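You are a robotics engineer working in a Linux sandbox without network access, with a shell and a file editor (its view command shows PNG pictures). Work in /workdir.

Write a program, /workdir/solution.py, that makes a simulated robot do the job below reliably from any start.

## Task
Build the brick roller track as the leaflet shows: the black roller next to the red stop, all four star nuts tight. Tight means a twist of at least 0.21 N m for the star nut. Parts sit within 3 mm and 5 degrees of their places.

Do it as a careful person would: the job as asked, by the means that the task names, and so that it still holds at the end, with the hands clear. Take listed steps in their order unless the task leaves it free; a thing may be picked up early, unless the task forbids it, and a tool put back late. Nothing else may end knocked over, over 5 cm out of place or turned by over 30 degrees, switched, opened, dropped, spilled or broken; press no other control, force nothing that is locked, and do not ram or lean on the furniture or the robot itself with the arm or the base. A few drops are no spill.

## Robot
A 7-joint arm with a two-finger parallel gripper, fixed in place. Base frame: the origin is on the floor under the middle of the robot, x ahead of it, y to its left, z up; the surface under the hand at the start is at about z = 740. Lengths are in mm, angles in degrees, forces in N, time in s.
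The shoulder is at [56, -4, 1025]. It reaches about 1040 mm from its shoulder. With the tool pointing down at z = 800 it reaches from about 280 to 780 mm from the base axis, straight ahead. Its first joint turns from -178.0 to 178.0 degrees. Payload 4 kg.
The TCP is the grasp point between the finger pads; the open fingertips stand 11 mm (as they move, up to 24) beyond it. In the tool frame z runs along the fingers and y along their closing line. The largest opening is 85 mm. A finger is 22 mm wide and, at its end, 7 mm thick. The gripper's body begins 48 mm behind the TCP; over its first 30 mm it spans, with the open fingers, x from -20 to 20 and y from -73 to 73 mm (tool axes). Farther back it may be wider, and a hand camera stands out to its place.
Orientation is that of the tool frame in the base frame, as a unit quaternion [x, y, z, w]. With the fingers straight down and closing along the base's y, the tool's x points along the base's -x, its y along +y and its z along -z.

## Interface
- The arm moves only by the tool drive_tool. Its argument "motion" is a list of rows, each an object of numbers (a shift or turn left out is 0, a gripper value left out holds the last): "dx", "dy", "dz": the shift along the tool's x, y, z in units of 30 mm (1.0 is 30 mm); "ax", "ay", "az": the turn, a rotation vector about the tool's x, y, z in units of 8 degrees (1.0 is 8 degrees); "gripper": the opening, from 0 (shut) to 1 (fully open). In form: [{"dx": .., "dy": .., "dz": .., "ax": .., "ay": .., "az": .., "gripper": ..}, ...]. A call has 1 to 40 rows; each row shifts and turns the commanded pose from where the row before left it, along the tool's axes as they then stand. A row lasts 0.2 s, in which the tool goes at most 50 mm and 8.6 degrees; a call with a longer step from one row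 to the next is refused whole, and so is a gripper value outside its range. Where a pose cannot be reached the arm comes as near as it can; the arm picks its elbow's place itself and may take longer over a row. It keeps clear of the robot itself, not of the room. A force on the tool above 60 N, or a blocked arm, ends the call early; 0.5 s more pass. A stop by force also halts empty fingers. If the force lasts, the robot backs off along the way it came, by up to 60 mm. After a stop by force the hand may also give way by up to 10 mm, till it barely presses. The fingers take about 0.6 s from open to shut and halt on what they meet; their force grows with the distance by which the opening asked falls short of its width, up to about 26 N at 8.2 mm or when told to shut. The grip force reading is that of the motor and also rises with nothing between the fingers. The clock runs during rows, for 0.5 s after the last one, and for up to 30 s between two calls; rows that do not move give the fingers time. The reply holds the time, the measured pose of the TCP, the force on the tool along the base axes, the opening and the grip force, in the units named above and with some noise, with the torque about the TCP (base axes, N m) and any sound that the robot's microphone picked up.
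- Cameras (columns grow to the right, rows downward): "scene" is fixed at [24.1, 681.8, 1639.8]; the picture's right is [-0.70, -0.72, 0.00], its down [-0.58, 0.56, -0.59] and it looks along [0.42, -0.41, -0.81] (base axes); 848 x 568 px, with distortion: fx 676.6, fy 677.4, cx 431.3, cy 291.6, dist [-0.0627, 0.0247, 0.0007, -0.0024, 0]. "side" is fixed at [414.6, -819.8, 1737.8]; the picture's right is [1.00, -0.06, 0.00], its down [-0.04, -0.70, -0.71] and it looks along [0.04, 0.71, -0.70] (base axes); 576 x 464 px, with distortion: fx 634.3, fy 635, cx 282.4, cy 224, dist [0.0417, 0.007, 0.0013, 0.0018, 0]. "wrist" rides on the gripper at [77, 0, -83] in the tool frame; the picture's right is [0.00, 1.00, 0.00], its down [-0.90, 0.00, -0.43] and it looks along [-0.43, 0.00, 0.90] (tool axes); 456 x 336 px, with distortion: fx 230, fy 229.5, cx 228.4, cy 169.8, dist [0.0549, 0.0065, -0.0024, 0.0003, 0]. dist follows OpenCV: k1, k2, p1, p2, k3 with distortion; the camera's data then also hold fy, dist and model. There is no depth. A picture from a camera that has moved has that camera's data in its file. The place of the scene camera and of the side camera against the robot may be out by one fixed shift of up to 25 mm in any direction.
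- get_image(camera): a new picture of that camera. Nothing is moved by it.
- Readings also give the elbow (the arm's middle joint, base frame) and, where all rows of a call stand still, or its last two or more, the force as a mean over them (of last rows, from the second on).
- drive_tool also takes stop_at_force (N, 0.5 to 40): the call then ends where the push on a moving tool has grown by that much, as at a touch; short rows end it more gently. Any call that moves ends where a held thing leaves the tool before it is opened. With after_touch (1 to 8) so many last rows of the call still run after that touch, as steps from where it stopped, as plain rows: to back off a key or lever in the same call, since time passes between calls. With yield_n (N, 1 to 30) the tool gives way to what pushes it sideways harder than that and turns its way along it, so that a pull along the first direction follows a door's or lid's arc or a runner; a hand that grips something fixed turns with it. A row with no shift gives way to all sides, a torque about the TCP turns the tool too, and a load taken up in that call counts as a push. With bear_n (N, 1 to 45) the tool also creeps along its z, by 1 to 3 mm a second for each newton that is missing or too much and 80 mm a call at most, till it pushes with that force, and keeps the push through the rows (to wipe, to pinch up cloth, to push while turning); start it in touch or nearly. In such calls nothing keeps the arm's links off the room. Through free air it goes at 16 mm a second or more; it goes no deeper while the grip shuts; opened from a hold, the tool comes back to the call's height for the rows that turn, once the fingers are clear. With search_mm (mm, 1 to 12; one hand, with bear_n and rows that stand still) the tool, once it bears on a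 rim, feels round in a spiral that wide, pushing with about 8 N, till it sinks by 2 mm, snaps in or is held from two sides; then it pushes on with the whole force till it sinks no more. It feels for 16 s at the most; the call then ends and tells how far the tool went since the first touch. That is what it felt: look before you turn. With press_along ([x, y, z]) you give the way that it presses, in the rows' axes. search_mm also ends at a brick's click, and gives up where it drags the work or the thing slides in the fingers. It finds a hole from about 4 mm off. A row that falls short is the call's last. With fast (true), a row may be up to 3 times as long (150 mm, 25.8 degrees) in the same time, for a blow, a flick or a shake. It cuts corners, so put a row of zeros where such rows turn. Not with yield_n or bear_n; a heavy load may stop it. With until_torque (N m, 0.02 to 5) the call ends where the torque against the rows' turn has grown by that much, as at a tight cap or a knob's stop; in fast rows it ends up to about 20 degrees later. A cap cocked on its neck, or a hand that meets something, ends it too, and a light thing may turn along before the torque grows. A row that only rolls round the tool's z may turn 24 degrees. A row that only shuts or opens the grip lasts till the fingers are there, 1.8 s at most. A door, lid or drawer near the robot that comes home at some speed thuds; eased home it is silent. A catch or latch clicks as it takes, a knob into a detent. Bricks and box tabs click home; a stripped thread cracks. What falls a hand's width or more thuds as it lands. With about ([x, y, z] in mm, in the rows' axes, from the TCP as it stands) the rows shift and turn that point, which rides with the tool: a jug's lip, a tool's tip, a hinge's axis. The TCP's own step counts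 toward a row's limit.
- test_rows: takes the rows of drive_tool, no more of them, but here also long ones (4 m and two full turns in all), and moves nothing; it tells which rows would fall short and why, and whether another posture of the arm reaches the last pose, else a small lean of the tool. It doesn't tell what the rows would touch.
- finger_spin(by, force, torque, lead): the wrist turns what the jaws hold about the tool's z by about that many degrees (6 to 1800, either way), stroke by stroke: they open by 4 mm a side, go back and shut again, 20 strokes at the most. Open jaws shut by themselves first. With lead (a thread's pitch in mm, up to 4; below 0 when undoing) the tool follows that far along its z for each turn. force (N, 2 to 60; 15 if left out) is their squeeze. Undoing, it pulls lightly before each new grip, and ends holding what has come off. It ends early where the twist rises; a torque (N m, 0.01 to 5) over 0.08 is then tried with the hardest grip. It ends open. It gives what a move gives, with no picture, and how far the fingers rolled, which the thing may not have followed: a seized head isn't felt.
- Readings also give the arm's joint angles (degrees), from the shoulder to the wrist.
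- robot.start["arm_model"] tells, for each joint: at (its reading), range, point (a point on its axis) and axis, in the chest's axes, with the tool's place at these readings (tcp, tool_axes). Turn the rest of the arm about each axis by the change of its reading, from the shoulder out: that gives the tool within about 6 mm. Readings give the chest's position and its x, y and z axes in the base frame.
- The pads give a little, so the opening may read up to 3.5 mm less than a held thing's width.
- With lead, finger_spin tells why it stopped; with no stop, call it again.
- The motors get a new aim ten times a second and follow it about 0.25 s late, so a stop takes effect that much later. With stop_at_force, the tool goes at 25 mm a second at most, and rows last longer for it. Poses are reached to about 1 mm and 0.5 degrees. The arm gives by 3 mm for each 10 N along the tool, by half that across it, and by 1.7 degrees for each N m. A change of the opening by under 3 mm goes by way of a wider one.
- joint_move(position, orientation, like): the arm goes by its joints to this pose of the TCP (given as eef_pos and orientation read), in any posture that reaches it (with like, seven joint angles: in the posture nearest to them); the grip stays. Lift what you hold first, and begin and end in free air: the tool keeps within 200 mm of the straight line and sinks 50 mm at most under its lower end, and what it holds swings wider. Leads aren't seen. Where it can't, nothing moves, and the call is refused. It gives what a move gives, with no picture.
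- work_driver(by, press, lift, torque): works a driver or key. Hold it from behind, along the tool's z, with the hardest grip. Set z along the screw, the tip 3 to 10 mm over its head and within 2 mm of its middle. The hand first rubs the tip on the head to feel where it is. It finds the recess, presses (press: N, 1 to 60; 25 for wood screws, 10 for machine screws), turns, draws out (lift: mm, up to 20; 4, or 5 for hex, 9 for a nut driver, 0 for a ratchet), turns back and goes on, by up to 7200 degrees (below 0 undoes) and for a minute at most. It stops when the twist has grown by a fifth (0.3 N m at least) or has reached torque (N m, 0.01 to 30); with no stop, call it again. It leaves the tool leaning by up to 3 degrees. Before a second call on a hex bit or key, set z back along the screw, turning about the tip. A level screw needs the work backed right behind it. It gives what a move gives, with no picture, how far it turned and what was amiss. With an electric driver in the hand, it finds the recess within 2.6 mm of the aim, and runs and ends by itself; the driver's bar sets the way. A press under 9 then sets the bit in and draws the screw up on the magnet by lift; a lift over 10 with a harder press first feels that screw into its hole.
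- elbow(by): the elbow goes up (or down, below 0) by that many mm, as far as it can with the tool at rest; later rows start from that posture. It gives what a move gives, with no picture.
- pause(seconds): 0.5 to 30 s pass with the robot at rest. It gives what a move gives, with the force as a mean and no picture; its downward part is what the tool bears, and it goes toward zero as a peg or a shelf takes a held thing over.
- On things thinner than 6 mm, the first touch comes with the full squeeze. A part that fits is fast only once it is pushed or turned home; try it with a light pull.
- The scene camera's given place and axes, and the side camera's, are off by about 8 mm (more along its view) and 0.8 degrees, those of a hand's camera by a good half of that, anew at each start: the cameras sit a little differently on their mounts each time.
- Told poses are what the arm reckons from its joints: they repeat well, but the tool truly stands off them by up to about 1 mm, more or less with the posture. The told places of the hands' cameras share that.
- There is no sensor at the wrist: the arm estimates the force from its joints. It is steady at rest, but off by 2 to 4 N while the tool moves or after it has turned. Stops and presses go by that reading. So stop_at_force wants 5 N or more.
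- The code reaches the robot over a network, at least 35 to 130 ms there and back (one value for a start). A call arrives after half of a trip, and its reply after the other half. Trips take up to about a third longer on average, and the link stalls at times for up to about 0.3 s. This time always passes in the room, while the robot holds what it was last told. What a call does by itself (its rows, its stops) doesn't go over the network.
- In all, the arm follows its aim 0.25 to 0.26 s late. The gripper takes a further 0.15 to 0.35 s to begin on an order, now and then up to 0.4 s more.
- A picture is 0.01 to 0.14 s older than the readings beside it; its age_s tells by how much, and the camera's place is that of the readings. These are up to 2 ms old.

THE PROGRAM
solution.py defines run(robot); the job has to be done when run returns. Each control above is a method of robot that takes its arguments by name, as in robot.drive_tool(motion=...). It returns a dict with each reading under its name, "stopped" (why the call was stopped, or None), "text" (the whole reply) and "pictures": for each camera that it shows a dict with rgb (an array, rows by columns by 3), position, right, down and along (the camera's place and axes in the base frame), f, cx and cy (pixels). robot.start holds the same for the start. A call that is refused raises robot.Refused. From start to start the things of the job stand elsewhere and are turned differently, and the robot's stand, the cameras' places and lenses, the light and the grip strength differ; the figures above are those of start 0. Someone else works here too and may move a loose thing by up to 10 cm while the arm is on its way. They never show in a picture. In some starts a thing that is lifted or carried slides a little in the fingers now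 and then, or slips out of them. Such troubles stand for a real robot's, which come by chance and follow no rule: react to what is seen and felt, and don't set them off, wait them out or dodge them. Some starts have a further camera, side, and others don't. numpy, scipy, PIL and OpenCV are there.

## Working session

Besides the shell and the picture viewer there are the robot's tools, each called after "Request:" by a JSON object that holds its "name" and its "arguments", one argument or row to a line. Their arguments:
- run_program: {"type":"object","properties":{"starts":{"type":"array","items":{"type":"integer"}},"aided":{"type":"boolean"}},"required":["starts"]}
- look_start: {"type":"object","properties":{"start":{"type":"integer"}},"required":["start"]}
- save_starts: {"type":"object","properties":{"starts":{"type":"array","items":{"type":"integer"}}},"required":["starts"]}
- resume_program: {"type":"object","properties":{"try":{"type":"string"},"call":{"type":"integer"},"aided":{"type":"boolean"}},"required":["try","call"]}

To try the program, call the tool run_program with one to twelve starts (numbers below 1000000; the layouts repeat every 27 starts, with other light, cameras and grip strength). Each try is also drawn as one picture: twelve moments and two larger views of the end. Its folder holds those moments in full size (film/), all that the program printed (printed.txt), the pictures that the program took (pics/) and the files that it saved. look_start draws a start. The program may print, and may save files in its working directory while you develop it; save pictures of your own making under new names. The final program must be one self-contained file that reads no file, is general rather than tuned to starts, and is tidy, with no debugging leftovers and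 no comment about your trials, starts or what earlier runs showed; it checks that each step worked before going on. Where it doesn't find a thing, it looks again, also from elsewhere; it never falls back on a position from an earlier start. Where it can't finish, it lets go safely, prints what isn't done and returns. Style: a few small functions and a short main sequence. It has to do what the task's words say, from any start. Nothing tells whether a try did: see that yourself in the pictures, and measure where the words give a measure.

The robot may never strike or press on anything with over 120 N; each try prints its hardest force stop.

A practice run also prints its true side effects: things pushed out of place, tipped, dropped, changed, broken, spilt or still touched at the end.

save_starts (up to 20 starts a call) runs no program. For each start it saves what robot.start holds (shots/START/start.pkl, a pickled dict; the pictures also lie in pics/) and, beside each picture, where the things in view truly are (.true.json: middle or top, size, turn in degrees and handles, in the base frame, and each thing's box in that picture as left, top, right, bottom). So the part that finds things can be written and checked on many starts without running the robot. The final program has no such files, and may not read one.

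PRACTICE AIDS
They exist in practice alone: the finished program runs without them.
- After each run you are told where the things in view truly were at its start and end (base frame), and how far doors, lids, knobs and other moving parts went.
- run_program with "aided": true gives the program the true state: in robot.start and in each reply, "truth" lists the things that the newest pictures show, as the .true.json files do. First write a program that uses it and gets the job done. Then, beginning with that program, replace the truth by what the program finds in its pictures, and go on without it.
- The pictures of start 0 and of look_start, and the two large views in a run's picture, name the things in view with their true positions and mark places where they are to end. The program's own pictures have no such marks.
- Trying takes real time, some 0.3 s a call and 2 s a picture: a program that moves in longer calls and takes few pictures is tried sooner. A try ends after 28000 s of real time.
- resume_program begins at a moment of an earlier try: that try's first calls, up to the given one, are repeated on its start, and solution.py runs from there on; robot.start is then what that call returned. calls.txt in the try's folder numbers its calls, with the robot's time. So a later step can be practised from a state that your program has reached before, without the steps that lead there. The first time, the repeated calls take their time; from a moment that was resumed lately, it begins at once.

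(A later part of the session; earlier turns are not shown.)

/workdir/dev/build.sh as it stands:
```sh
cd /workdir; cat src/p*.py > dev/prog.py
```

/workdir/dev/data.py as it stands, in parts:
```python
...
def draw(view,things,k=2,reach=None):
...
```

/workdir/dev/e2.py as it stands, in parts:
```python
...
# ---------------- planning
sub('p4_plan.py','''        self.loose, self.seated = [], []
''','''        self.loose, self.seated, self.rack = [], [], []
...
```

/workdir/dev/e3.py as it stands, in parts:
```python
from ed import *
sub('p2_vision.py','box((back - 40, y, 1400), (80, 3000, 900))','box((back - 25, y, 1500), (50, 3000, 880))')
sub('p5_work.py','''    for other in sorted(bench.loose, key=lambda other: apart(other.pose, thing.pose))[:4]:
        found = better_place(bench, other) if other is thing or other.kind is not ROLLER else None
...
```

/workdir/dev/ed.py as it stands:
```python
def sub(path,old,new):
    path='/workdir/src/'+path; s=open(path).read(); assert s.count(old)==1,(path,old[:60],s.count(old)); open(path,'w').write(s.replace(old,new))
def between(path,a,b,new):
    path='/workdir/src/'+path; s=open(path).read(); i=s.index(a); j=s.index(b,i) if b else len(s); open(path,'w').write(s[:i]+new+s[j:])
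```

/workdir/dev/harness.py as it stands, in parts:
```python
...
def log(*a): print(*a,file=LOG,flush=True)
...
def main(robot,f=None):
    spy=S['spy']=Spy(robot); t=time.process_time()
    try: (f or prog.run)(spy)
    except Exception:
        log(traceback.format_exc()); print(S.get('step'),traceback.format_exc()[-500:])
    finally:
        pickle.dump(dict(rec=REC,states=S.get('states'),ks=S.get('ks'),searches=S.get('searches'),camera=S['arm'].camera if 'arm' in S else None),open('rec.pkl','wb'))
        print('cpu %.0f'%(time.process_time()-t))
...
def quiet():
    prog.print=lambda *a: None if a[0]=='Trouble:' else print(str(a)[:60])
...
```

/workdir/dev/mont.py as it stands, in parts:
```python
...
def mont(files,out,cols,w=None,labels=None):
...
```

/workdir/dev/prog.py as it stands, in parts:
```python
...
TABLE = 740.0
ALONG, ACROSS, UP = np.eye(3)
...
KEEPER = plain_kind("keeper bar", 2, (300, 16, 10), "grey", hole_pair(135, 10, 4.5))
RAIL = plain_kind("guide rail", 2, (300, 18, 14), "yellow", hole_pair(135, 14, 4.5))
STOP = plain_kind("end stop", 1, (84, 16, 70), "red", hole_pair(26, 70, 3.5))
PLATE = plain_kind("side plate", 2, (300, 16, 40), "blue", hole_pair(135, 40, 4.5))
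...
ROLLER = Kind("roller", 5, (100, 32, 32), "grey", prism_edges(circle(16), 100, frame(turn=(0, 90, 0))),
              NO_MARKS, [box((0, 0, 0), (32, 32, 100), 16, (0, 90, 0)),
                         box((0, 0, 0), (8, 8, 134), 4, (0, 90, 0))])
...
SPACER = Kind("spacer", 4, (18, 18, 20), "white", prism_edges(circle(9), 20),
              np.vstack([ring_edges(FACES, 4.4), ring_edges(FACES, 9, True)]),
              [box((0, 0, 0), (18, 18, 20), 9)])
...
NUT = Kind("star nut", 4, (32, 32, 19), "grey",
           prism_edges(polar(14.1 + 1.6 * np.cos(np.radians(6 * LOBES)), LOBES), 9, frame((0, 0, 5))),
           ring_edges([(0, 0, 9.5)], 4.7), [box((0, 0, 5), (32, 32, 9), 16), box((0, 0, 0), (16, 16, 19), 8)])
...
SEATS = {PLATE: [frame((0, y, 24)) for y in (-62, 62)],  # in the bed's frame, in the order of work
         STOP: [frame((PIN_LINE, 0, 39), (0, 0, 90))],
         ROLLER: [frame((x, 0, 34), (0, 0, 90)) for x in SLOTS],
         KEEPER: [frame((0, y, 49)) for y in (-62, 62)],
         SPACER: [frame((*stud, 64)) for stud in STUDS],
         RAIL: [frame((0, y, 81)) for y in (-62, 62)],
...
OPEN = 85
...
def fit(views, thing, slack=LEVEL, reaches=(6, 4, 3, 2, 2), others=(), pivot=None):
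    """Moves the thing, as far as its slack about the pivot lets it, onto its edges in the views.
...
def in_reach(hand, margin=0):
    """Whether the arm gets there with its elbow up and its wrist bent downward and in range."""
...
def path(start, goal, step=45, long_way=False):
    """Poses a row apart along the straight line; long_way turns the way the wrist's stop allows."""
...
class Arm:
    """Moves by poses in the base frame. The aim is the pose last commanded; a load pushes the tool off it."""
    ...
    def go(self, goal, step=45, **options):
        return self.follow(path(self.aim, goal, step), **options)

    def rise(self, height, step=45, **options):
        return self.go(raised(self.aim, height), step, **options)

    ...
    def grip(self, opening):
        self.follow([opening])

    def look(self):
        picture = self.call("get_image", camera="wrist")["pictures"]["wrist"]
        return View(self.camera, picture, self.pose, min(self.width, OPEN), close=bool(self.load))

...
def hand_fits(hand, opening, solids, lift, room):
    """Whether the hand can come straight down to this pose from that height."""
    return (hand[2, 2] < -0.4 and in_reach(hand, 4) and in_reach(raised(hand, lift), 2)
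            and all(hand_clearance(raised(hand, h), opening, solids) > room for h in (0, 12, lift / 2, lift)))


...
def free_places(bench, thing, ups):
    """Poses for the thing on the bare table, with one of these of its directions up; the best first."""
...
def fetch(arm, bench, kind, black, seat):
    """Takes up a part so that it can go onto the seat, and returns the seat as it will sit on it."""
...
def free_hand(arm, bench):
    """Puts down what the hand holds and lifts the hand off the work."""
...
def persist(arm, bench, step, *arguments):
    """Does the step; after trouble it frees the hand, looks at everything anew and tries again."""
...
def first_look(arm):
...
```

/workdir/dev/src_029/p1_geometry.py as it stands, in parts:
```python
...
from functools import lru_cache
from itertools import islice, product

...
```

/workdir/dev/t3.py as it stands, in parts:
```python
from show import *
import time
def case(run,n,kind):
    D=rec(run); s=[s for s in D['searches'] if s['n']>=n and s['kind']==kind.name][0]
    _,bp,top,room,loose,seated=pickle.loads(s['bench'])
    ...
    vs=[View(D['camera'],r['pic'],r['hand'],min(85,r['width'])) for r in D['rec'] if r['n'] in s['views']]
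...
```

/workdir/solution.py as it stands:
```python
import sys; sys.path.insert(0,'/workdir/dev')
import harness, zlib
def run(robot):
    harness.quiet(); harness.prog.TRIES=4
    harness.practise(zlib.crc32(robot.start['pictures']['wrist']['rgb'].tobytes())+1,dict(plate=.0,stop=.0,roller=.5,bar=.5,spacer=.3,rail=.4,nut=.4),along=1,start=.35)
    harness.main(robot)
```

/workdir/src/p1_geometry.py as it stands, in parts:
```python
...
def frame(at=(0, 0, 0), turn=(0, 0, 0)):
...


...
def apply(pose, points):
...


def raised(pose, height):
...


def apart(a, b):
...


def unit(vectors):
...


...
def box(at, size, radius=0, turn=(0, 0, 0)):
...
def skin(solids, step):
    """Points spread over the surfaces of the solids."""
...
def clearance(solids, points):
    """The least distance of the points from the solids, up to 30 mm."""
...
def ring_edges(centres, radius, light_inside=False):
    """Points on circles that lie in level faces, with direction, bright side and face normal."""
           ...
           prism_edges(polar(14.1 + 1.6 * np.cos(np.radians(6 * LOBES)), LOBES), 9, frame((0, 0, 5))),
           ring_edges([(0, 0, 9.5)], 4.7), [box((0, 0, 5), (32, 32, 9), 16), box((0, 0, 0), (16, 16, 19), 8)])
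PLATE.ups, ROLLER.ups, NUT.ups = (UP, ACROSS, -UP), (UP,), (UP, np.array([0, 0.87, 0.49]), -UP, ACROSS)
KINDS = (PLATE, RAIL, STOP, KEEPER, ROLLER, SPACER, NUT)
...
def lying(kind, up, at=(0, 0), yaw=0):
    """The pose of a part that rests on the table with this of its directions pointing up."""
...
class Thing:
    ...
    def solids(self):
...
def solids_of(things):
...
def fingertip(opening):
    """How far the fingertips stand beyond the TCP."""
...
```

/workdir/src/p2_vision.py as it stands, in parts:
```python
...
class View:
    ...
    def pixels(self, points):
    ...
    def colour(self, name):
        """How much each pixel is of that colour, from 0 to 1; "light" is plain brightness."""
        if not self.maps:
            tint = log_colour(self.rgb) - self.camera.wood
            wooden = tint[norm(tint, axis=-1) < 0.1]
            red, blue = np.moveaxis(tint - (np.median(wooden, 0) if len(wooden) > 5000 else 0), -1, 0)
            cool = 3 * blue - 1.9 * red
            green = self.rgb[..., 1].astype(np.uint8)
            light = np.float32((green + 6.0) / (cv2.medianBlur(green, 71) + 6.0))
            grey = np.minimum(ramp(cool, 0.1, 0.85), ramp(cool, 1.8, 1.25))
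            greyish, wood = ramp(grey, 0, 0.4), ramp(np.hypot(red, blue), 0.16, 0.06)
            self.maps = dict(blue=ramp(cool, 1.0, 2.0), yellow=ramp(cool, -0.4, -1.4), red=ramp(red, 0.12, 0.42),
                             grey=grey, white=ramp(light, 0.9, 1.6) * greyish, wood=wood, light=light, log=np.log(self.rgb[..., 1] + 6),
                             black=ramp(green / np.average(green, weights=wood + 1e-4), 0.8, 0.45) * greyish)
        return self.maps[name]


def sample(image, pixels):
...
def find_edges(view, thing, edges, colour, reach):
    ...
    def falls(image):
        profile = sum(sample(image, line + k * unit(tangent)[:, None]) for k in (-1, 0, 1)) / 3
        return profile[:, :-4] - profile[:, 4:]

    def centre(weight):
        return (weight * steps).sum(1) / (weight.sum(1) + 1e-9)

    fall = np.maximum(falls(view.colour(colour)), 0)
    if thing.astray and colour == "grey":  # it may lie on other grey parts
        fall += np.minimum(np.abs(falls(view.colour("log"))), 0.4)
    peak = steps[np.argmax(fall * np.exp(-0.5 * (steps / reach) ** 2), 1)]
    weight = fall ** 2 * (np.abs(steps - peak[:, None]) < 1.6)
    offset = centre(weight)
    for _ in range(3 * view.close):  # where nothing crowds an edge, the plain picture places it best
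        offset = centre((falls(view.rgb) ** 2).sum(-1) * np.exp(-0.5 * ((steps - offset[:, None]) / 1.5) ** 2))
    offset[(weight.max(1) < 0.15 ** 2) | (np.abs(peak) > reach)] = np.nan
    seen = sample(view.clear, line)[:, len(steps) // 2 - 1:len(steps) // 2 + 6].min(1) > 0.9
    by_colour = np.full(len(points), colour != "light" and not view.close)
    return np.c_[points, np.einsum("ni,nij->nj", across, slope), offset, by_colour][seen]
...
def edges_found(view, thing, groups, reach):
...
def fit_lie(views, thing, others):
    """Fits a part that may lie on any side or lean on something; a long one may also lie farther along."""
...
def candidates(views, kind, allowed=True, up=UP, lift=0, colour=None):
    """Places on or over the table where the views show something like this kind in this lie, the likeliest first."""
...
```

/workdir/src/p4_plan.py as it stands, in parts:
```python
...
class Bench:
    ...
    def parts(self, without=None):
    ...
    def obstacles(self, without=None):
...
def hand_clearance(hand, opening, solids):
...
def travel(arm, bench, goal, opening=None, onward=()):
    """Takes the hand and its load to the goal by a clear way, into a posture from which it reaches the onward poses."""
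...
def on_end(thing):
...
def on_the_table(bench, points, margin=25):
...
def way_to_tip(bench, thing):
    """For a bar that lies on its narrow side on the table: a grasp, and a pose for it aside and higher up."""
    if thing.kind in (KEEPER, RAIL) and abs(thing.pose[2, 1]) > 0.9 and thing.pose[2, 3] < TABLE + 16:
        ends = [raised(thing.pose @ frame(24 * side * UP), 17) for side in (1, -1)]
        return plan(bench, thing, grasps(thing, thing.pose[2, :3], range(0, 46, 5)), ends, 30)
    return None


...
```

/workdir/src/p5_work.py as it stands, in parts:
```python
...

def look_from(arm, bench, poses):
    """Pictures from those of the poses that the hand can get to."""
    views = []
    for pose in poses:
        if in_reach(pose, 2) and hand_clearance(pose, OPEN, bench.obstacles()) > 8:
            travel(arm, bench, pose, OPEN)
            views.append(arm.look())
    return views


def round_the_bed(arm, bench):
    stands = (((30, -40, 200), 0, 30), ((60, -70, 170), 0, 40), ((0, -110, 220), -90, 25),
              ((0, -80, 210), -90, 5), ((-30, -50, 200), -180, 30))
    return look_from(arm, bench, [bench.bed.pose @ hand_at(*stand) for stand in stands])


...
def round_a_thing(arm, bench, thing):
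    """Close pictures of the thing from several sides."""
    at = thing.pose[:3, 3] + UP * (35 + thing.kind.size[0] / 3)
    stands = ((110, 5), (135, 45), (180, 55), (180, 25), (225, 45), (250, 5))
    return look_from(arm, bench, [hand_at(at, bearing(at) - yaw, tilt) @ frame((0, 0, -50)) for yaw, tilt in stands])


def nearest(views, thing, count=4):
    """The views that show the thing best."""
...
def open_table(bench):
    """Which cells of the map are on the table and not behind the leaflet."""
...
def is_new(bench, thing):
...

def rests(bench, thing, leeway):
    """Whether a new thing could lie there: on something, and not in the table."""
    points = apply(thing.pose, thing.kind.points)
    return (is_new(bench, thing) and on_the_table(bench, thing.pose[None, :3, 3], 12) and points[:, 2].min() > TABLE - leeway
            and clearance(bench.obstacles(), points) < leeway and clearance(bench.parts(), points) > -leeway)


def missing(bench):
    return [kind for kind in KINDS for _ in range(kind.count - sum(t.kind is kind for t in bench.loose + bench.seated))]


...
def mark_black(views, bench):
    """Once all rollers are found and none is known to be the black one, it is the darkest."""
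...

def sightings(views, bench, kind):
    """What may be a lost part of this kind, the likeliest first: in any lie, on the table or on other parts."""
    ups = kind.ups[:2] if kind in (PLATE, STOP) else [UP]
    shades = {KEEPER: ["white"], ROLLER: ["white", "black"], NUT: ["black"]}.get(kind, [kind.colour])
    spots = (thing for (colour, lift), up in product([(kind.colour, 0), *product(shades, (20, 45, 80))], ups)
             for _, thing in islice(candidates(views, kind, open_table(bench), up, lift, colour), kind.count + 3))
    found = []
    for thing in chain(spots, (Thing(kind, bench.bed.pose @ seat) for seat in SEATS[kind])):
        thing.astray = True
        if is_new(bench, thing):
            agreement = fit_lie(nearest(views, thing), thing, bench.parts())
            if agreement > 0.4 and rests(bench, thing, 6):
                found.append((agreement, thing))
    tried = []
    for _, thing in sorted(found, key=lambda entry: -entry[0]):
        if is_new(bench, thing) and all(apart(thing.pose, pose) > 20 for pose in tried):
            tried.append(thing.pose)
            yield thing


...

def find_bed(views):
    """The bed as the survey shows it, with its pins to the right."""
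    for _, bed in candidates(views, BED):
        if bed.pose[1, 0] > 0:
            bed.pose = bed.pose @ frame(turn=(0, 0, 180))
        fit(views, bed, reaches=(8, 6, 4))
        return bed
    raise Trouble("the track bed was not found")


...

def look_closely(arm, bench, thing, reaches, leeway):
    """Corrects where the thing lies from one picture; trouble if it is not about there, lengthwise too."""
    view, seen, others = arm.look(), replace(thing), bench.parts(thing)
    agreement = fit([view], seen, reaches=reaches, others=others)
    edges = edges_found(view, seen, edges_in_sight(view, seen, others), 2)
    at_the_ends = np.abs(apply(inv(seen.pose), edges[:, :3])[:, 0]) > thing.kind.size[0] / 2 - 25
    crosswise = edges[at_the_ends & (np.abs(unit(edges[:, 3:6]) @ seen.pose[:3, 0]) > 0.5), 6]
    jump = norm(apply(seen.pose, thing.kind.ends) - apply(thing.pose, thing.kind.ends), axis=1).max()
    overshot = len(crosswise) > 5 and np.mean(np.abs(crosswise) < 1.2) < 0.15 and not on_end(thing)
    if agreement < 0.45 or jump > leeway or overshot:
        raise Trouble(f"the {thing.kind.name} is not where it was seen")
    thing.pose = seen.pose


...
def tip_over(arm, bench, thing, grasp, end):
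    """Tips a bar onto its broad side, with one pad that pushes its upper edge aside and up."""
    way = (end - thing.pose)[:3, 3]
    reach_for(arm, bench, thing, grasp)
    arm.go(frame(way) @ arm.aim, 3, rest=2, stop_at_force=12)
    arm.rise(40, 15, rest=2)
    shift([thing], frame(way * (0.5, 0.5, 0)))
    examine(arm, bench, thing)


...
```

```bash
cd /workdir/dev; cp -r ../src src_035; cat ed.py; cat > e.py <<'E'
from ed import *
W='p5_work.py'
between(W,'def look_from(','def round_the_bed','''def look_from(arm, bench, poses):
    """Pictures from the first five of the poses that the hand can get to."""
    views = []
    for pose in poses:
        if len(views) < 5 and in_reach(pose, 2) and hand_clearance(pose, OPEN, bench.obstacles()) > 8:
            travel(arm, bench, pose, OPEN)
            views.append(arm.look())
    return views


''')
sub(W,"(225, 45), (250, 5))","(225, 45), (250, 5), (200, 38), (160, 38), (180, 44))")
between(W,'def rests(','def missing','''def rests(bench, thing, leeway):
    """Whether a new thing could lie there: on something, and neither in the table nor in another part."""
    points, body = apply(thing.pose, thing.kind.points), skin(thing.solids[:1], 8)
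    return (on_the_table(bench, thing.pose[None, :3, 3], 12) and points[:, 2].min() > TABLE - leeway
            and clearance(bench.obstacles(), points) < leeway and clearance(bench.parts(), body) > -leeway
            and is_new(bench, thing))


''')
between(W,'def sightings(','def find_bed','''def guesses(views, bench, kind):
    """Where a lost part of this kind may be: where its shade shows on the table or higher up, or on its seats."""
    ups = kind.ups[:2] if kind in (PLATE, STOP) else [UP]
    shades = {KEEPER: ["white"], ROLLER: ["white", "black"], NUT: ["black"]}.get(kind, [kind.colour])
    lifts = (20, 45, 80) if kind.size[0] > 40 else (8, 48, 58, 92)
    for (colour, lift), up in product([(kind.colour, 0), *product(shades, lifts)], ups):
        things = (thing for _, thing in candidates(views, kind, open_table(bench), up, lift, colour)
                  if is_new(bench, thing) and (kind.size[0] > 40 or rests(bench, thing, 7)))
        yield from islice(things, kind.count + 2)
    yield from (Thing(kind, bench.bed.pose @ seat) for seat in SEATS[kind])


def sightings(views, bench, kind):
    """What may be a lost part of this kind, in any lie; the likeliest first."""
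    found, tried = [], []
    for thing in guesses(views, bench, kind):
        thing.astray = True
        agreement = is_new(bench, thing) and fit_lie(nearest(views, thing), thing, bench.parts())
        if agreement > 0.4 and rests(bench, thing, 6):
            found.append((agreement, thing))
    for _, thing in sorted(found, key=lambda entry: -entry[0]):
        if is_new(bench, thing) and all(apart(thing.pose, pose) > 20 for pose in tried):
            tried.append(thing.pose)
            yield thing


def examine(arm, bench, thing, views=()):
    """Finds from close by how a loose thing lies, and forgets it if it is not there."""
    views = round_a_thing(arm, bench, thing) + nearest(views, thing, 2)
    bench.loose.remove(thing)
    thing.astray = True
    if views and fit_lie(views, thing, bench.parts()) > 0.53 and rests(bench, thing, 4.5):
        bench.loose.append(thing)


def find_parts(arm, bench, views):
    """Keeps the loose parts that still lie where they first did, and searches for the others."""
    for thing in list(bench.loose):
        seen = replace(thing)
        agreement = fit(nearest(views, seen), seen, others=bench.parts(thing))
        if thing.astray or agreement < 0.45 or apart(seen.pose, thing.pose) > 4:
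            bench.loose.remove(thing)
    for kind in dict.fromkeys(missing(bench)):
        for thing in islice(sightings(views, bench, kind), 3 + missing(bench).count(kind)):
            bench.loose.append(thing)
            examine(arm, bench, thing, views)
            if kind not in missing(bench):
                break
    mark_black(views, bench)


''')
between(W,'def look_closely(','    edges = edges_found(view, seen','''def look_closely(arm, bench, thing, reaches, leeway):
    """Corrects where the thing lies from one picture; trouble if it is not about there, lengthwise too."""
    view, seen, others = arm.look(), replace(thing), bench.parts(thing)
    length = thing.pose[:3, 0] if thing.kind.size[0] > 40 and not on_end(thing) else ALONG
    slope = frame(thing.pose[:3, 3], np.degrees(np.cross(length, UP) * length[2]))
    agreement = fit([view], seen, reaches=reaches, others=others, pivot=slope)
''')
sub(W,"    if agreement < 0.45 or jump > leeway or overshot:","    if agreement < (0.3 if thing.astray else 0.45) or jump > leeway or overshot:")
sub(W,'''    arm.go(frame(way) @ arm.aim, 3, rest=2, stop_at_force=12)
    arm.rise(40, 15, rest=2)
''','''    arm.rise(thing.pose[2, 3] + 2 - apply(arm.pose, (0, 0, fingertip(arm.width)))[2])
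    arm.go(frame(way) @ arm.aim, 3, rest=2, stop_at_force=12)
    arm.rise(40, 15, rest=2)
''')
sub('p4_plan.py',"raised(thing.pose @ frame(24 * side * UP), 17)","raised(thing.pose @ frame(24 * side * UP), 7)")
E
python3 e.py; sh build.sh; grep -n "chain" ../src/*.py
```

```text
def sub(path,old,new):
    path='/workdir/src/'+path; s=open(path).read(); assert s.count(old)==1,(path,old[:60],s.count(old)); open(path,'w').write(s.replace(old,new))
def between(path,a,b,new):
    path='/workdir/src/'+path; s=open(path).read(); i=s.index(a); j=s.index(b,i) if b else len(s); open(path,'w').write(s[:i]+new+s[j:])
../src/p1_geometry.py:10:from itertools import chain, islice, product
```

```bash
cd /workdir/dev; cat > e.py <<'E'
from ed import *
sub('p1_geometry.py',"import chain, islice","import islice")
sub('p5_work.py',"np.degrees(np.cross(length, UP) * length[2]))","unit(np.cross(length, UP)) * np.degrees(np.arcsin(length[2])))")
E
python3 e.py; sh build.sh
cat > t4.py <<'E'
"""t4.py RUN.. : first search after each drop, offline; K=kinds"""
from t3 import *
import re,os,prog
fl=prog.fit_lie
def f(v,t,o): t.q=fl(v,t,o); return t.q
prog.fit_lie=f
for run in sys.argv[1:]:
    n=0; ev=[]
    for l in open(f'/workdir/runs/{run}/log.txt'):
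        if l.startswith('  #'): n=int(l.split()[0][1:])
        if l.startswith('DROP'): ev.append((n,[k for k in KINDS if k.name in l][0],re.findall(r'\[.*\]',l)[0]))
    for n,kind,at in ev:
        if kind.name.split()[-1] not in os.environ.get('K','spacer nut roller bar rail').split(): continue
        try: D,b,vs=case(run,n,kind)
        except IndexError: continue
        for t in b.loose+b.seated: t.astray=False
        t0=time.time(); S=list(islice(sightings(vs,b,kind),3))
        tr=np.array([t['centre'] for r in D['rec'] if n<r['n']<n+100 for t in r['truth'] if t['name'].endswith(kind.name)]+[(0,0,0)])
        print(run[4:],n,kind.name,at,'%.0fs'%(time.time()-t0),' | '.join('q%.2f %s e%.0f'%(t.q,t.pose[:3,3].astype(int),norm(tr-t.pose[:3,3],axis=1).min()) for t in S),flush=True)
E
(K="spacer nut" python3 t4.py 035_start1 035_start2 035_start4 > o1.txt 2>&1 &) ; K="spacer nut" timeout 560 python3 t4.py 035_start13 035_start19 035_start17 035_start32 > o2.txt 2>&1; cat o1.txt o2.txt
```

```text
start1 1570 spacer [682. -68. 887.] 36s q0.67 [683 -57 748] e120 | q0.50 [740 266 796] e45 | q0.46 [758  72 807] e127
start1 1779 star nut [ 608. -132.  889.] 52s q0.61 [737 247 757] e1086 | q0.60 [666 243 777] e1053 | q0.57 [662 137 803] e1051
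start1 1957 star nut [794. 398. 886.] 51s q0.84 [661 369 751] e1067 | q0.66 [729 140 763] e1066 | q0.60 [649 151 808] e1048
start2 825 spacer [523. -60. 888.] 36s q0.90 [526 -60 749] e2 | q0.60 [536  81 806] e17 | q0.54 [537 114 806] e49
start2 919 spacer [620. 340. 887.] 50s q0.95 [623 338 757] e1 | q0.56 [735 223 756] e161 | q0.54 [537 130 806] e65
start2 1140 spacer [536. 275. 913.] 53s q0.95 [623 338 757] e1 | q0.65 [737 224 756] e143 | q0.64 [424 269 756] e209
start4 1720 spacer [640. 296. 888.] 41s q0.85 [640 295 758] e1 | q0.80 [680 146 749] e155 | q0.60 [595 145 756] e158
start4 1868 spacer [625. -95. 888.] 35s q0.92 [628 -95 750] e0 | q0.85 [641 296 758] e1 | q0.61 [629 145 756] e145
start13 692 spacer [635. 348. 888.] 35s q0.93 [644 344 757] e1 | q0.53 [616 246 796] e108 | q0.52 [691 147 798] e128
start13 807 spacer [588. 293. 887.] 30s q0.94 [644 344 757] e1 | q0.49 [595  86 806] e22 | q0.43 [716 119 806] e134
start19 705 spacer [629. -45. 886.] 32s q0.92 [631 -46 751] e220 | q0.48 [678 147 806] e388 | q0.47 [614 298 787] e300
start19 847 spacer [650. 507. 889.] 32s q0.55 [649 481 754] e8 | q0.51 [614 300 783] e190 | q0.46 [707  55 806] e294
start19 1046 spacer [669.  53. 886.] 33s q0.62 [ 480 -307  748] e2 | q0.57 [586  86 806] e95 | q0.50 [613 298 787] e108
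start19 1167 spacer [ 475. -312.  888.] 33s q0.55 [586  85 806] e249 | q0.48 [684 147 806] e188 | q0.47 [614 298 786] e49
start19 1610 star nut [586.  66. 888.] 71s q0.91 [586  63 849] e1034 | q0.67 [615 290 760] e1020 | q0.65 [602 173 752] e979
start19 1796 star nut [766. 516. 886.] 76s q0.96 [776 518 748] e1197 | q0.70 [614 290 762] e1021 | q0.63 [661 171 803] e1055
start19 2038 star nut [493.  -2. 888.] 65s q0.95 [775 518 749] e1197 | q0.74 [740 359 753] e1116 | q0.69 [446 286 753] e921
```

```bash
cd /workdir/dev; ls ../runs/035_start1 ../runs/035_start1/film; cat > t5.py <<'E'
from t3 import *
ims=[]
for run,n in (('035_start1',1779),('035_start19',2038)):
    D,b,vs=case(run,n,NUT)
    print([(t.kind.name,t.pose[:3,3].round()) for t in b.loose])
    m=np.dstack([sum(sample(v.rgb[...,c].copy(),v.pixels(P))*w for v,w in zip(vs,W))/(sum(W)+1e-9) for P in [np.dstack([GRID,np.full(GRID.shape[:2],TABLE+8)])] for W in [[sample(v.clear,v.pixels(P))*unit(v.pose[:3,3]-P)[...,2]**8 for v in vs]] for c in (2,1,0)])
    m=np.uint8(m.clip(0,255)); ims.append(cv2.resize(m[60:440,40:860][::-1,::-1],None,fx=1.7,fy=1.7))
cv2.imwrite('a.png',np.vstack(ims))
E
python3 t5.py
```

```text
../runs/035_start1:
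calls.txt
film
film.png
log.txt
pics
printed.txt
rec.pkl
solution.py

../runs/035_start1/film:
00_0s.png
01_81s.png
02_167s.png
03_356s.png
04_707s.png
05_986s.png
06_1217s.png
07_1670s.png
08_2283s.png
09_2842s.png
10_3322s.png
11_3783s.png
[('star nut', array([858., 535., 750.])), ('star nut', array([702., 604., 750.])), ('star nut', array([ 714., -310.,  750.]))]
[]
```

View /workdir/dev/a.png

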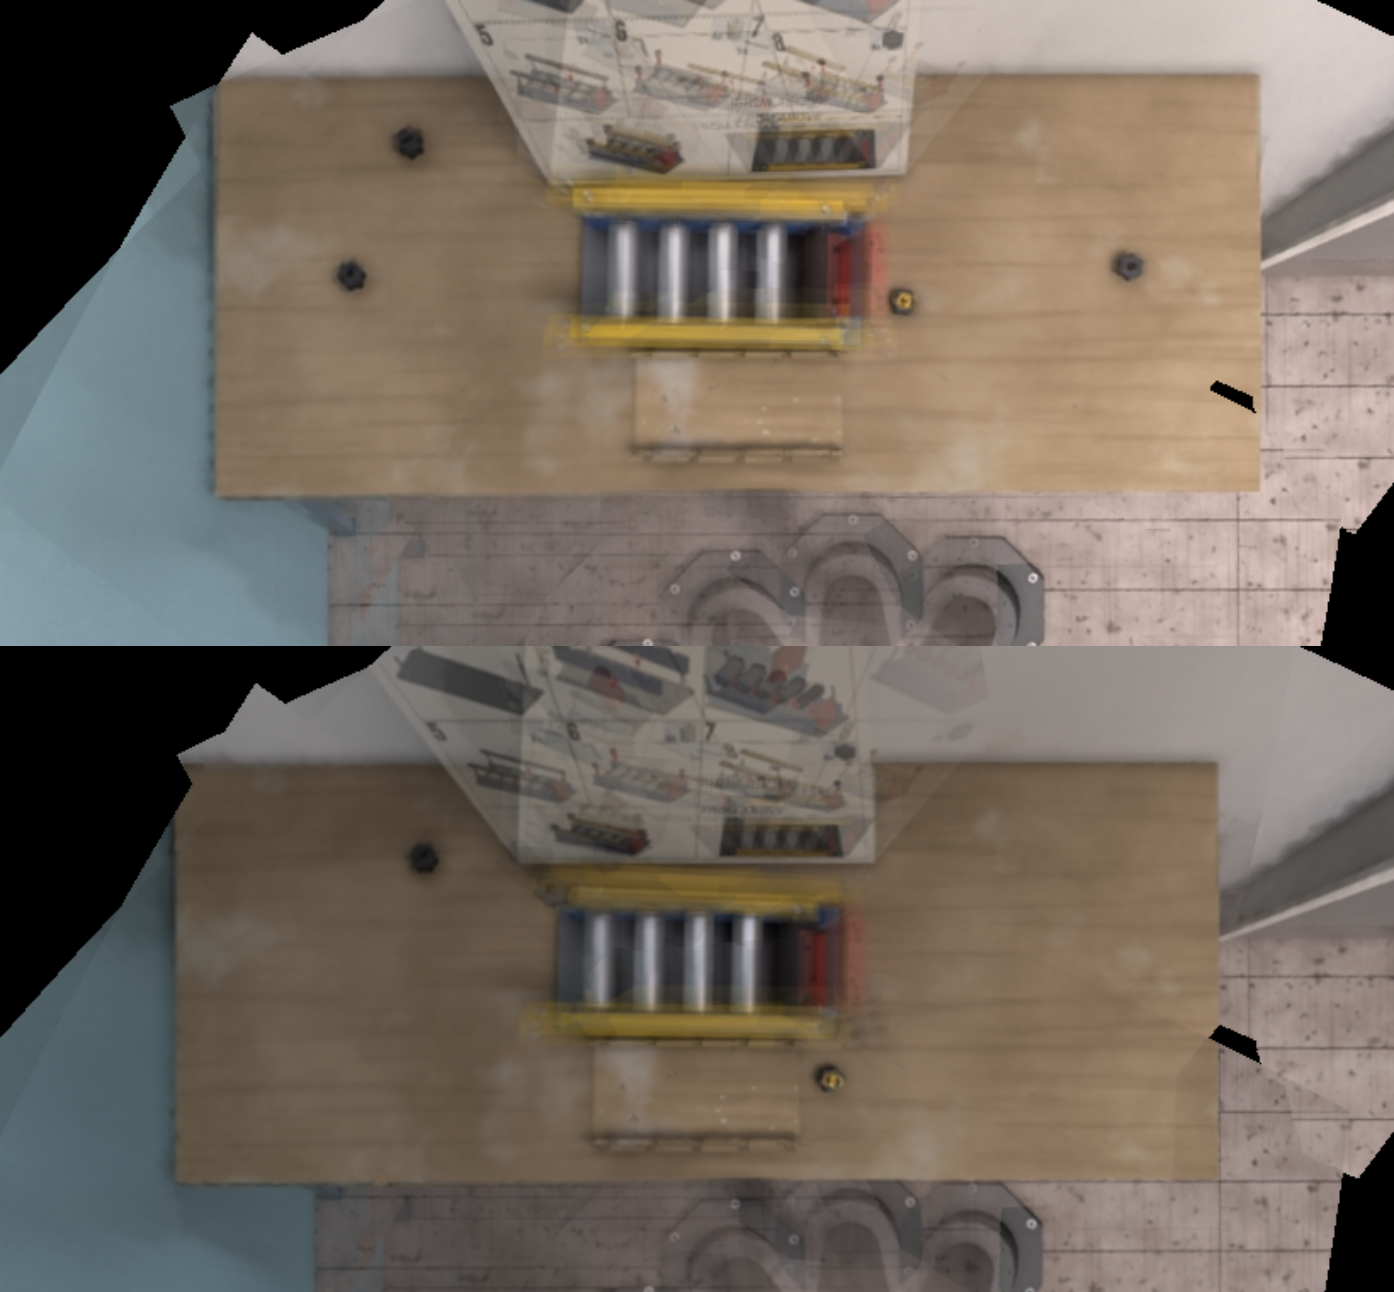

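```bash
cd /workdir/dev; cat > t5.py <<'E'
from t3 import *
ims=[]
for run,n,at in (('035_start1',1779,(672,-44)),('035_start19',2038,(520,42))):
    D,b,vs=case(run,n,NUT)
    for c,l in (('grey',0),('black',0),('black',8)):
        print(c,l,[(round(s,2),*t.pose[:2,3].astype(int).tolist()) for s,t in islice(candidates(vs,NUT,open_table(b),UP,l,c),12)])
    t=Thing(NUT,lying(NUT,-UP,at),astray=True); q=fit_lie(nearest(vs,t),t,b.parts()); print(q,t.pose[:3,3],t.pose[2,:3])
    for v in nearest(vs,t):
        u=v.pixels(t.pose[:3,3]).astype(int); k=6
        for th in ([],[t]):
            im=np.pad(draw(v,th,k),((200,200),(200,200),(0,0))); ims.append(im[u[1]*k+50:u[1]*k+350,u[0]*k+50:u[0]*k+350])
mont(ims,'a.png',4,300)
E
python3 t5.py
```

```text
grey 0 [(0.83, 702, 604), (0.82, 856, 534), (0.75, 714, -310), (0.45, 942, 728), (0.44, 740, 318), (0.41, 672, 318), (0.4, 944, 672), (0.37, 944, 700), (0.36, 640, 16), (0.36, 904, 764), (0.31, 760, 12), (0.3, 740, 56)]
black 0 [(0.95, 856, 534), (0.91, 702, 604), (0.59, 714, -308), (0.58, 738, 254), (0.57, 734, 142), (0.57, 736, 196), (0.53, 672, 198), (0.53, 670, 142), (0.52, 670, 256), (0.46, 698, 142), (0.43, 700, 198), (0.42, 740, 308)]
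black 8 [(0.88, 850, 530), (0.85, 698, 600), (0.61, 732, 142), (0.6, 736, 252), (0.6, 734, 196), (0.56, 670, 254), (0.56, 712, -306), (0.56, 670, 198), (0.55, 670, 142), (0.48, 698, 142), (0.46, 698, 196), (0.45, 738, 306)]
0.7094230769230768 [673.18 -44.57 749.66] [0. 0. 1.]
grey 0 [(0.82, 776, 518), (0.54, 894, 776), (0.46, 784, 814), (0.43, 690, 346), (0.39, 698, 140), (0.38, 620, 348), (0.36, 706, 40), (0.35, 690, 84), (0.31, 698, 194), (0.31, 588, 46), (0.29, 738, 368), (0.29, 698, 250)]
black 0 [(0.95, 776, 518), (0.6, 684, 168), (0.57, 686, 226), (0.54, 688, 282), (0.52, 622, 284), (0.51, 622, 226), (0.5, 620, 170), (0.45, 648, 170), (0.45, 650, 284), (0.44, 690, 338), (0.43, 684, 110), (0.42, 650, 226)]
black 8 [(0.87, 770, 516), (0.61, 682, 170), (0.59, 684, 224), (0.57, 686, 280), (0.56, 622, 282), (0.54, 622, 226), (0.54, 620, 170), (0.47, 650, 282), (0.47, 648, 170), (0.46, 686, 334), (0.43, 650, 226), (0.43, 690, 84)]
0.7029166666666666 [521.28  50.55 743.42] [-0.19  0.85  0.5 ]
```

View /workdir/dev/a.png

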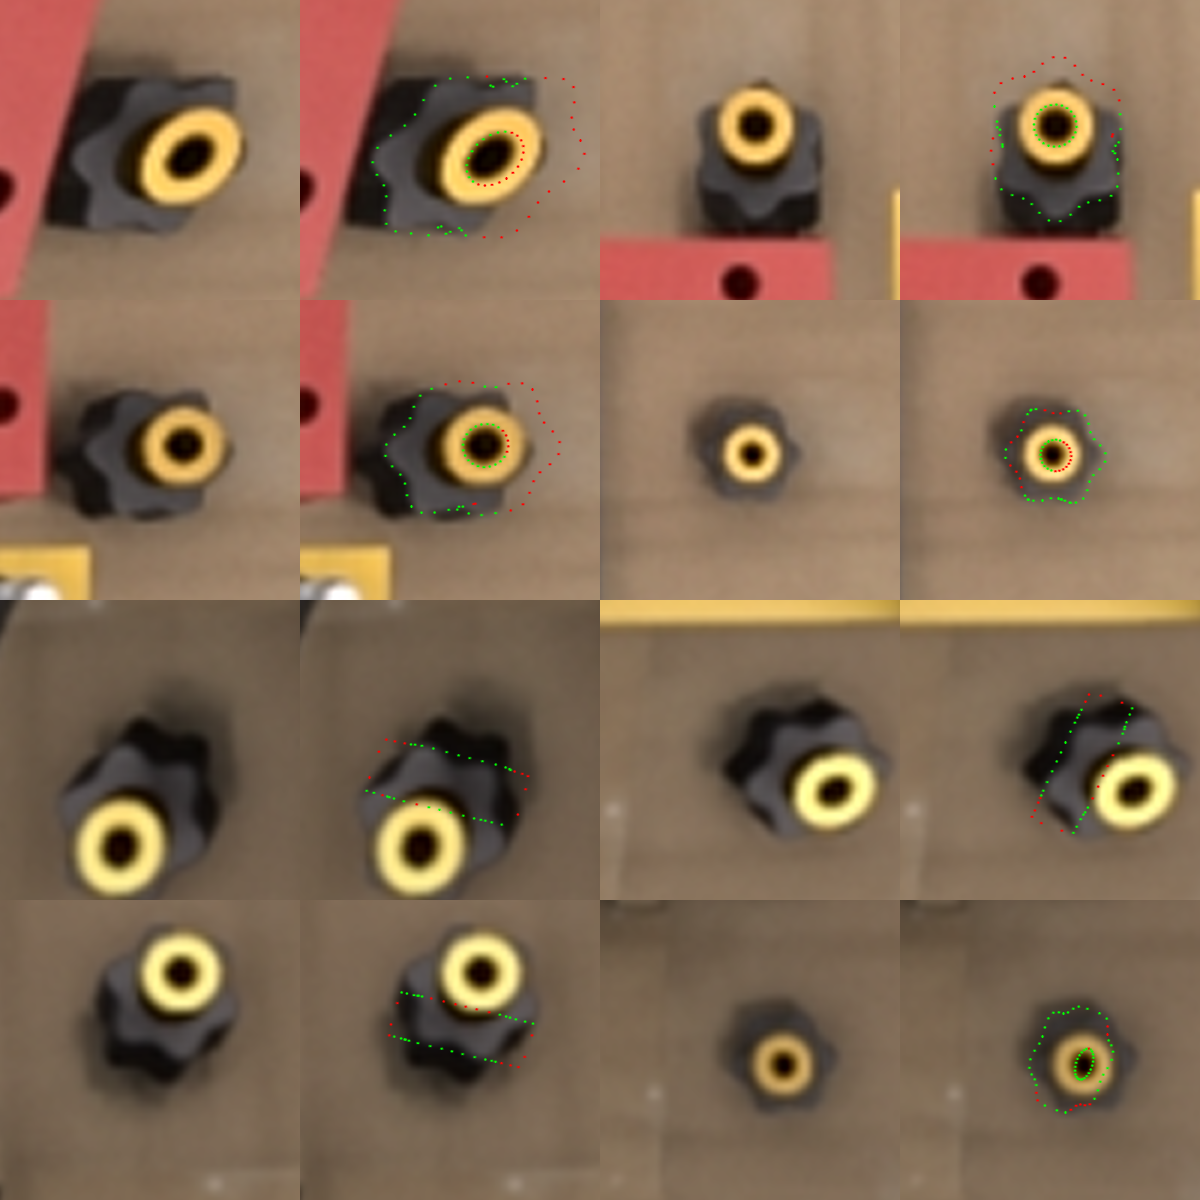

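```bash
cd /workdir/dev; cat > e.py <<'E'
from ed import *
sub('p1_geometry.py','''           ring_edges([(0, 0, 9.5)], 4.7), [box(''','''           np.vstack([ring_edges([(0, 0, 9.5)], 4.7), ring_edges([(0, 0, -9.5)], 3.6), ring_edges([(0, 0, -9.5)], 8.2, True)]),
           [box(''')
sub('p2_vision.py','''        fall += np.minimum(np.abs(falls(view.colour("log"))), 0.4)
''','''        contrast = falls(view.colour("log"))
        fall += np.clip(-contrast if thing.kind is NUT else np.abs(contrast), 0, 0.4)
''')
sub('p2_vision.py','wood=wood, light=light,','wood=wood, other=1 - wood, light=light,')
W='p5_work.py'
sub(W,'''    lifts = (20, 45, 80) if kind.size[0] > 40 else (8, 48, 58, 92)
    for (colour, lift), up in product([(kind.colour, 0), *product(shades, lifts)], ups):''','''    lifts = (20, 45, 80) if kind.size[0] > 40 else (8, 48, 58, 92)
    for (colour, lift), up in product([("other" if kind is NUT else kind.colour, 0), *product(shades, lifts)], ups):''')
sub(W,'''def sightings(''','''def likeness(views, bench, thing):
    """Fits a lost part and tells how sure that is; the track's nooks look much like small parts."""
    thing.astray = True
    agreement = fit_lie(views, thing, bench.parts())
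    in_a_nook = thing.kind.size[0] < 40 and clearance(solids_of(bench.track), thing.pose[None, :3, 3]) < 22
    return agreement - in_a_nook * max(0.05, 0.2 - 0.02 * bench.setbacks)


def sightings(''')
sub(W,'''        thing.astray = True
        agreement = is_new(bench, thing) and fit_lie(nearest(views, thing), thing, bench.parts())
''','''        agreement = is_new(bench, thing) and likeness(nearest(views, thing), bench, thing)
''')
sub(W,'''    thing.astray = True
    if views and fit_lie(views, thing, bench.parts()) > 0.53''','''    if views and likeness(views, bench, thing) > 0.53''')
E
python3 e.py; sh build.sh; python3 t5.py | grep -v "^[gb]"; (K="spacer nut" python3 t4.py 035_start1 035_start2 035_start4 > o1.txt 2>&1 &) ; K="nut" timeout 560 python3 t4.py 035_start19 > o2.txt 2>&1; K="roller" timeout 300 python3 t4.py 035_start17 035_start32 >> o2.txt 2>&1; cat o1.txt o2.txt
```

```text
0.8948333333333331 [673.31 -43.93 749.77] [ 0. -0. -1.]
0.8413404255319148 [519.29  41.76 751.05] [ 0. -0. -1.]
start1 1570 spacer [682. -68. 887.] 39s q0.67 [683 -57 748] e120
start1 1779 star nut [ 608. -132.  889.] 72s q0.89 [673 -43 749] e1009 | q0.59 [723 146 803] e1091 | q0.56 [506 227 753] e936
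start1 1957 star nut [794. 398. 886.] 68s q0.91 [673 -43 750] e1009 | q0.82 [661 369 752] e1068 | q0.58 [723 146 803] e1091
start2 825 spacer [523. -60. 888.] 33s q0.90 [526 -60 749] e2 | q0.47 [727 363 756] e229
start2 919 spacer [620. 340. 887.] 36s q0.95 [623 338 757] e1 | q0.56 [735 223 756] e161 | q0.45 [727 362 756] e108
start2 1140 spacer [536. 275. 913.] 34s q0.95 [623 338 757] e1 | q0.65 [737 224 756] e143 | q0.64 [424 269 756] e209
start4 1720 spacer [640. 296. 888.] 28s q0.85 [640 295 758] e1 | q0.80 [680 146 749] e155
start4 1868 spacer [625. -95. 888.] 29s q0.92 [628 -95 750] e0 | q0.85 [641 296 758] e1 | q0.61 [629 145 756] e145
start19 1610 star nut [586.  66. 888.] 72s q0.88 [586  63 849] e1034 | q0.59 [456 280 753] e924 | q0.71 [615 227 759] e1003
start19 1796 star nut [766. 516. 886.] 66s q0.97 [775 518 748] e1197 | q0.78 [613 166 776] e1004 | q0.56 [455 279 753] e924
start19 2038 star nut [493.  -2. 888.] 63s q0.97 [775 518 749] e1197 | q0.84 [519  41 751] e914 | q0.57 [455 273 753] e922
start17 141 roller [528. 234. 893.] 28s q0.85 [539 234 801] e3 | q0.45 [729 236 802] e153
start17 231 roller [596. 213. 862.] 30s q0.79 [599 211 775] e2 | q0.42 [729 236 801] e131 | q0.40 [732 507 752] e317
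start32 145 roller [511. 247. 897.] 30s q0.65 [507 230 794] e2 | q0.47 [474 196 800] e21 | q0.42 [621 659 755] e348
start32 233 roller [488. 199. 892.] 30s q0.72 [489 201 779] e2 | q0.43 [622 659 754] e348
start32 343 roller [524. 307. 893.] 31s q0.82 [432 482 755] e2 | q0.77 [478 200 775] e3 | q0.44 [621 659 754] e261
start32 466 roller [501. 219. 892.] 30s q0.79 [473 243 767] e3 | q0.45 [621 658 754] e350 | q0.41 [597 180 811] e42
```

```bash
cd /workdir/dev; sh build.sh; cat > drops.py <<'E'
import sys; sys.path.insert(0,'/workdir/dev')
import harness, zlib
from harness import *
import prog
PLANS={0:[NUT]*5,1:[KEEPER,RAIL]*3,2:[SPACER,NUT]*3}
def cycle(arm,b,kind,rng,drop):
    if arm.load: free_hand(arm,b)
    seat=SEATS[kind][0]
    prog.fetch(arm,b,kind,False,seat)
    t=arm.load
    if not drop:
        return free_hand(arm,b)
    places=free_places(b,t,[UP])
    for k in rng.permutation(min(60,len(places))):
        if not on_the_table(b,apply(places[k],t.kind.points),90): continue
        roll=rng.choice([-1,1])*rng.uniform(35,62) if kind in(KEEPER,RAIL) else rng.uniform(-25,25)
        h=rng.uniform(25,50) if kind in(KEEPER,RAIL) else rng.uniform(60,150)
        goal=raised(places[k],h)@frame(turn=(roll,0 if kind in(KEEPER,RAIL) else rng.uniform(-30,30),0))@inv(arm.hold)
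        if hand_fits(goal,85,b.obstacles(t),40,3):
            try: prog.travel(arm,b,goal)
            except Trouble:
                if arm.width<5: raise
                continue
            break
    log('DROP',kind.name,arm.pose[:3,3].round())
    arm.grip(60); arm.load=None; b.loose.remove(t); arm.rise(60)
def f(robot):
    arm=Arm(robot); S['arm']=arm; b=first_look(arm); S['bench']=b
    seed=zlib.crc32(robot.start['pictures']['wrist']['rgb'].tobytes()); rng=np.random.default_rng(seed)
    kinds=PLANS[MODE(b)]
    todo=[(k,True) for k in kinds]+[(k,False) for k in dict.fromkeys(kinds)]
    prog.steps=lambda:[(k.name+' %d'%i,) for i,(k,_) in enumerate(todo)]
    for k,d in todo:
        try: prog.persist(arm,b,cycle,k,rng,d)
        except Trouble: print('FAILED',S['step'])
def MODE(b):
    import os
    n=int(open('/workdir/dev/count').read()); open('/workdir/dev/count','w').write(str(n+1)); return n%3
def run(robot):
    harness.quiet(); prog.TRIES=3
    harness.main(robot,f)
E
echo 0 > count; cp drops.py ../solution.py
```

```text
(no output)
```

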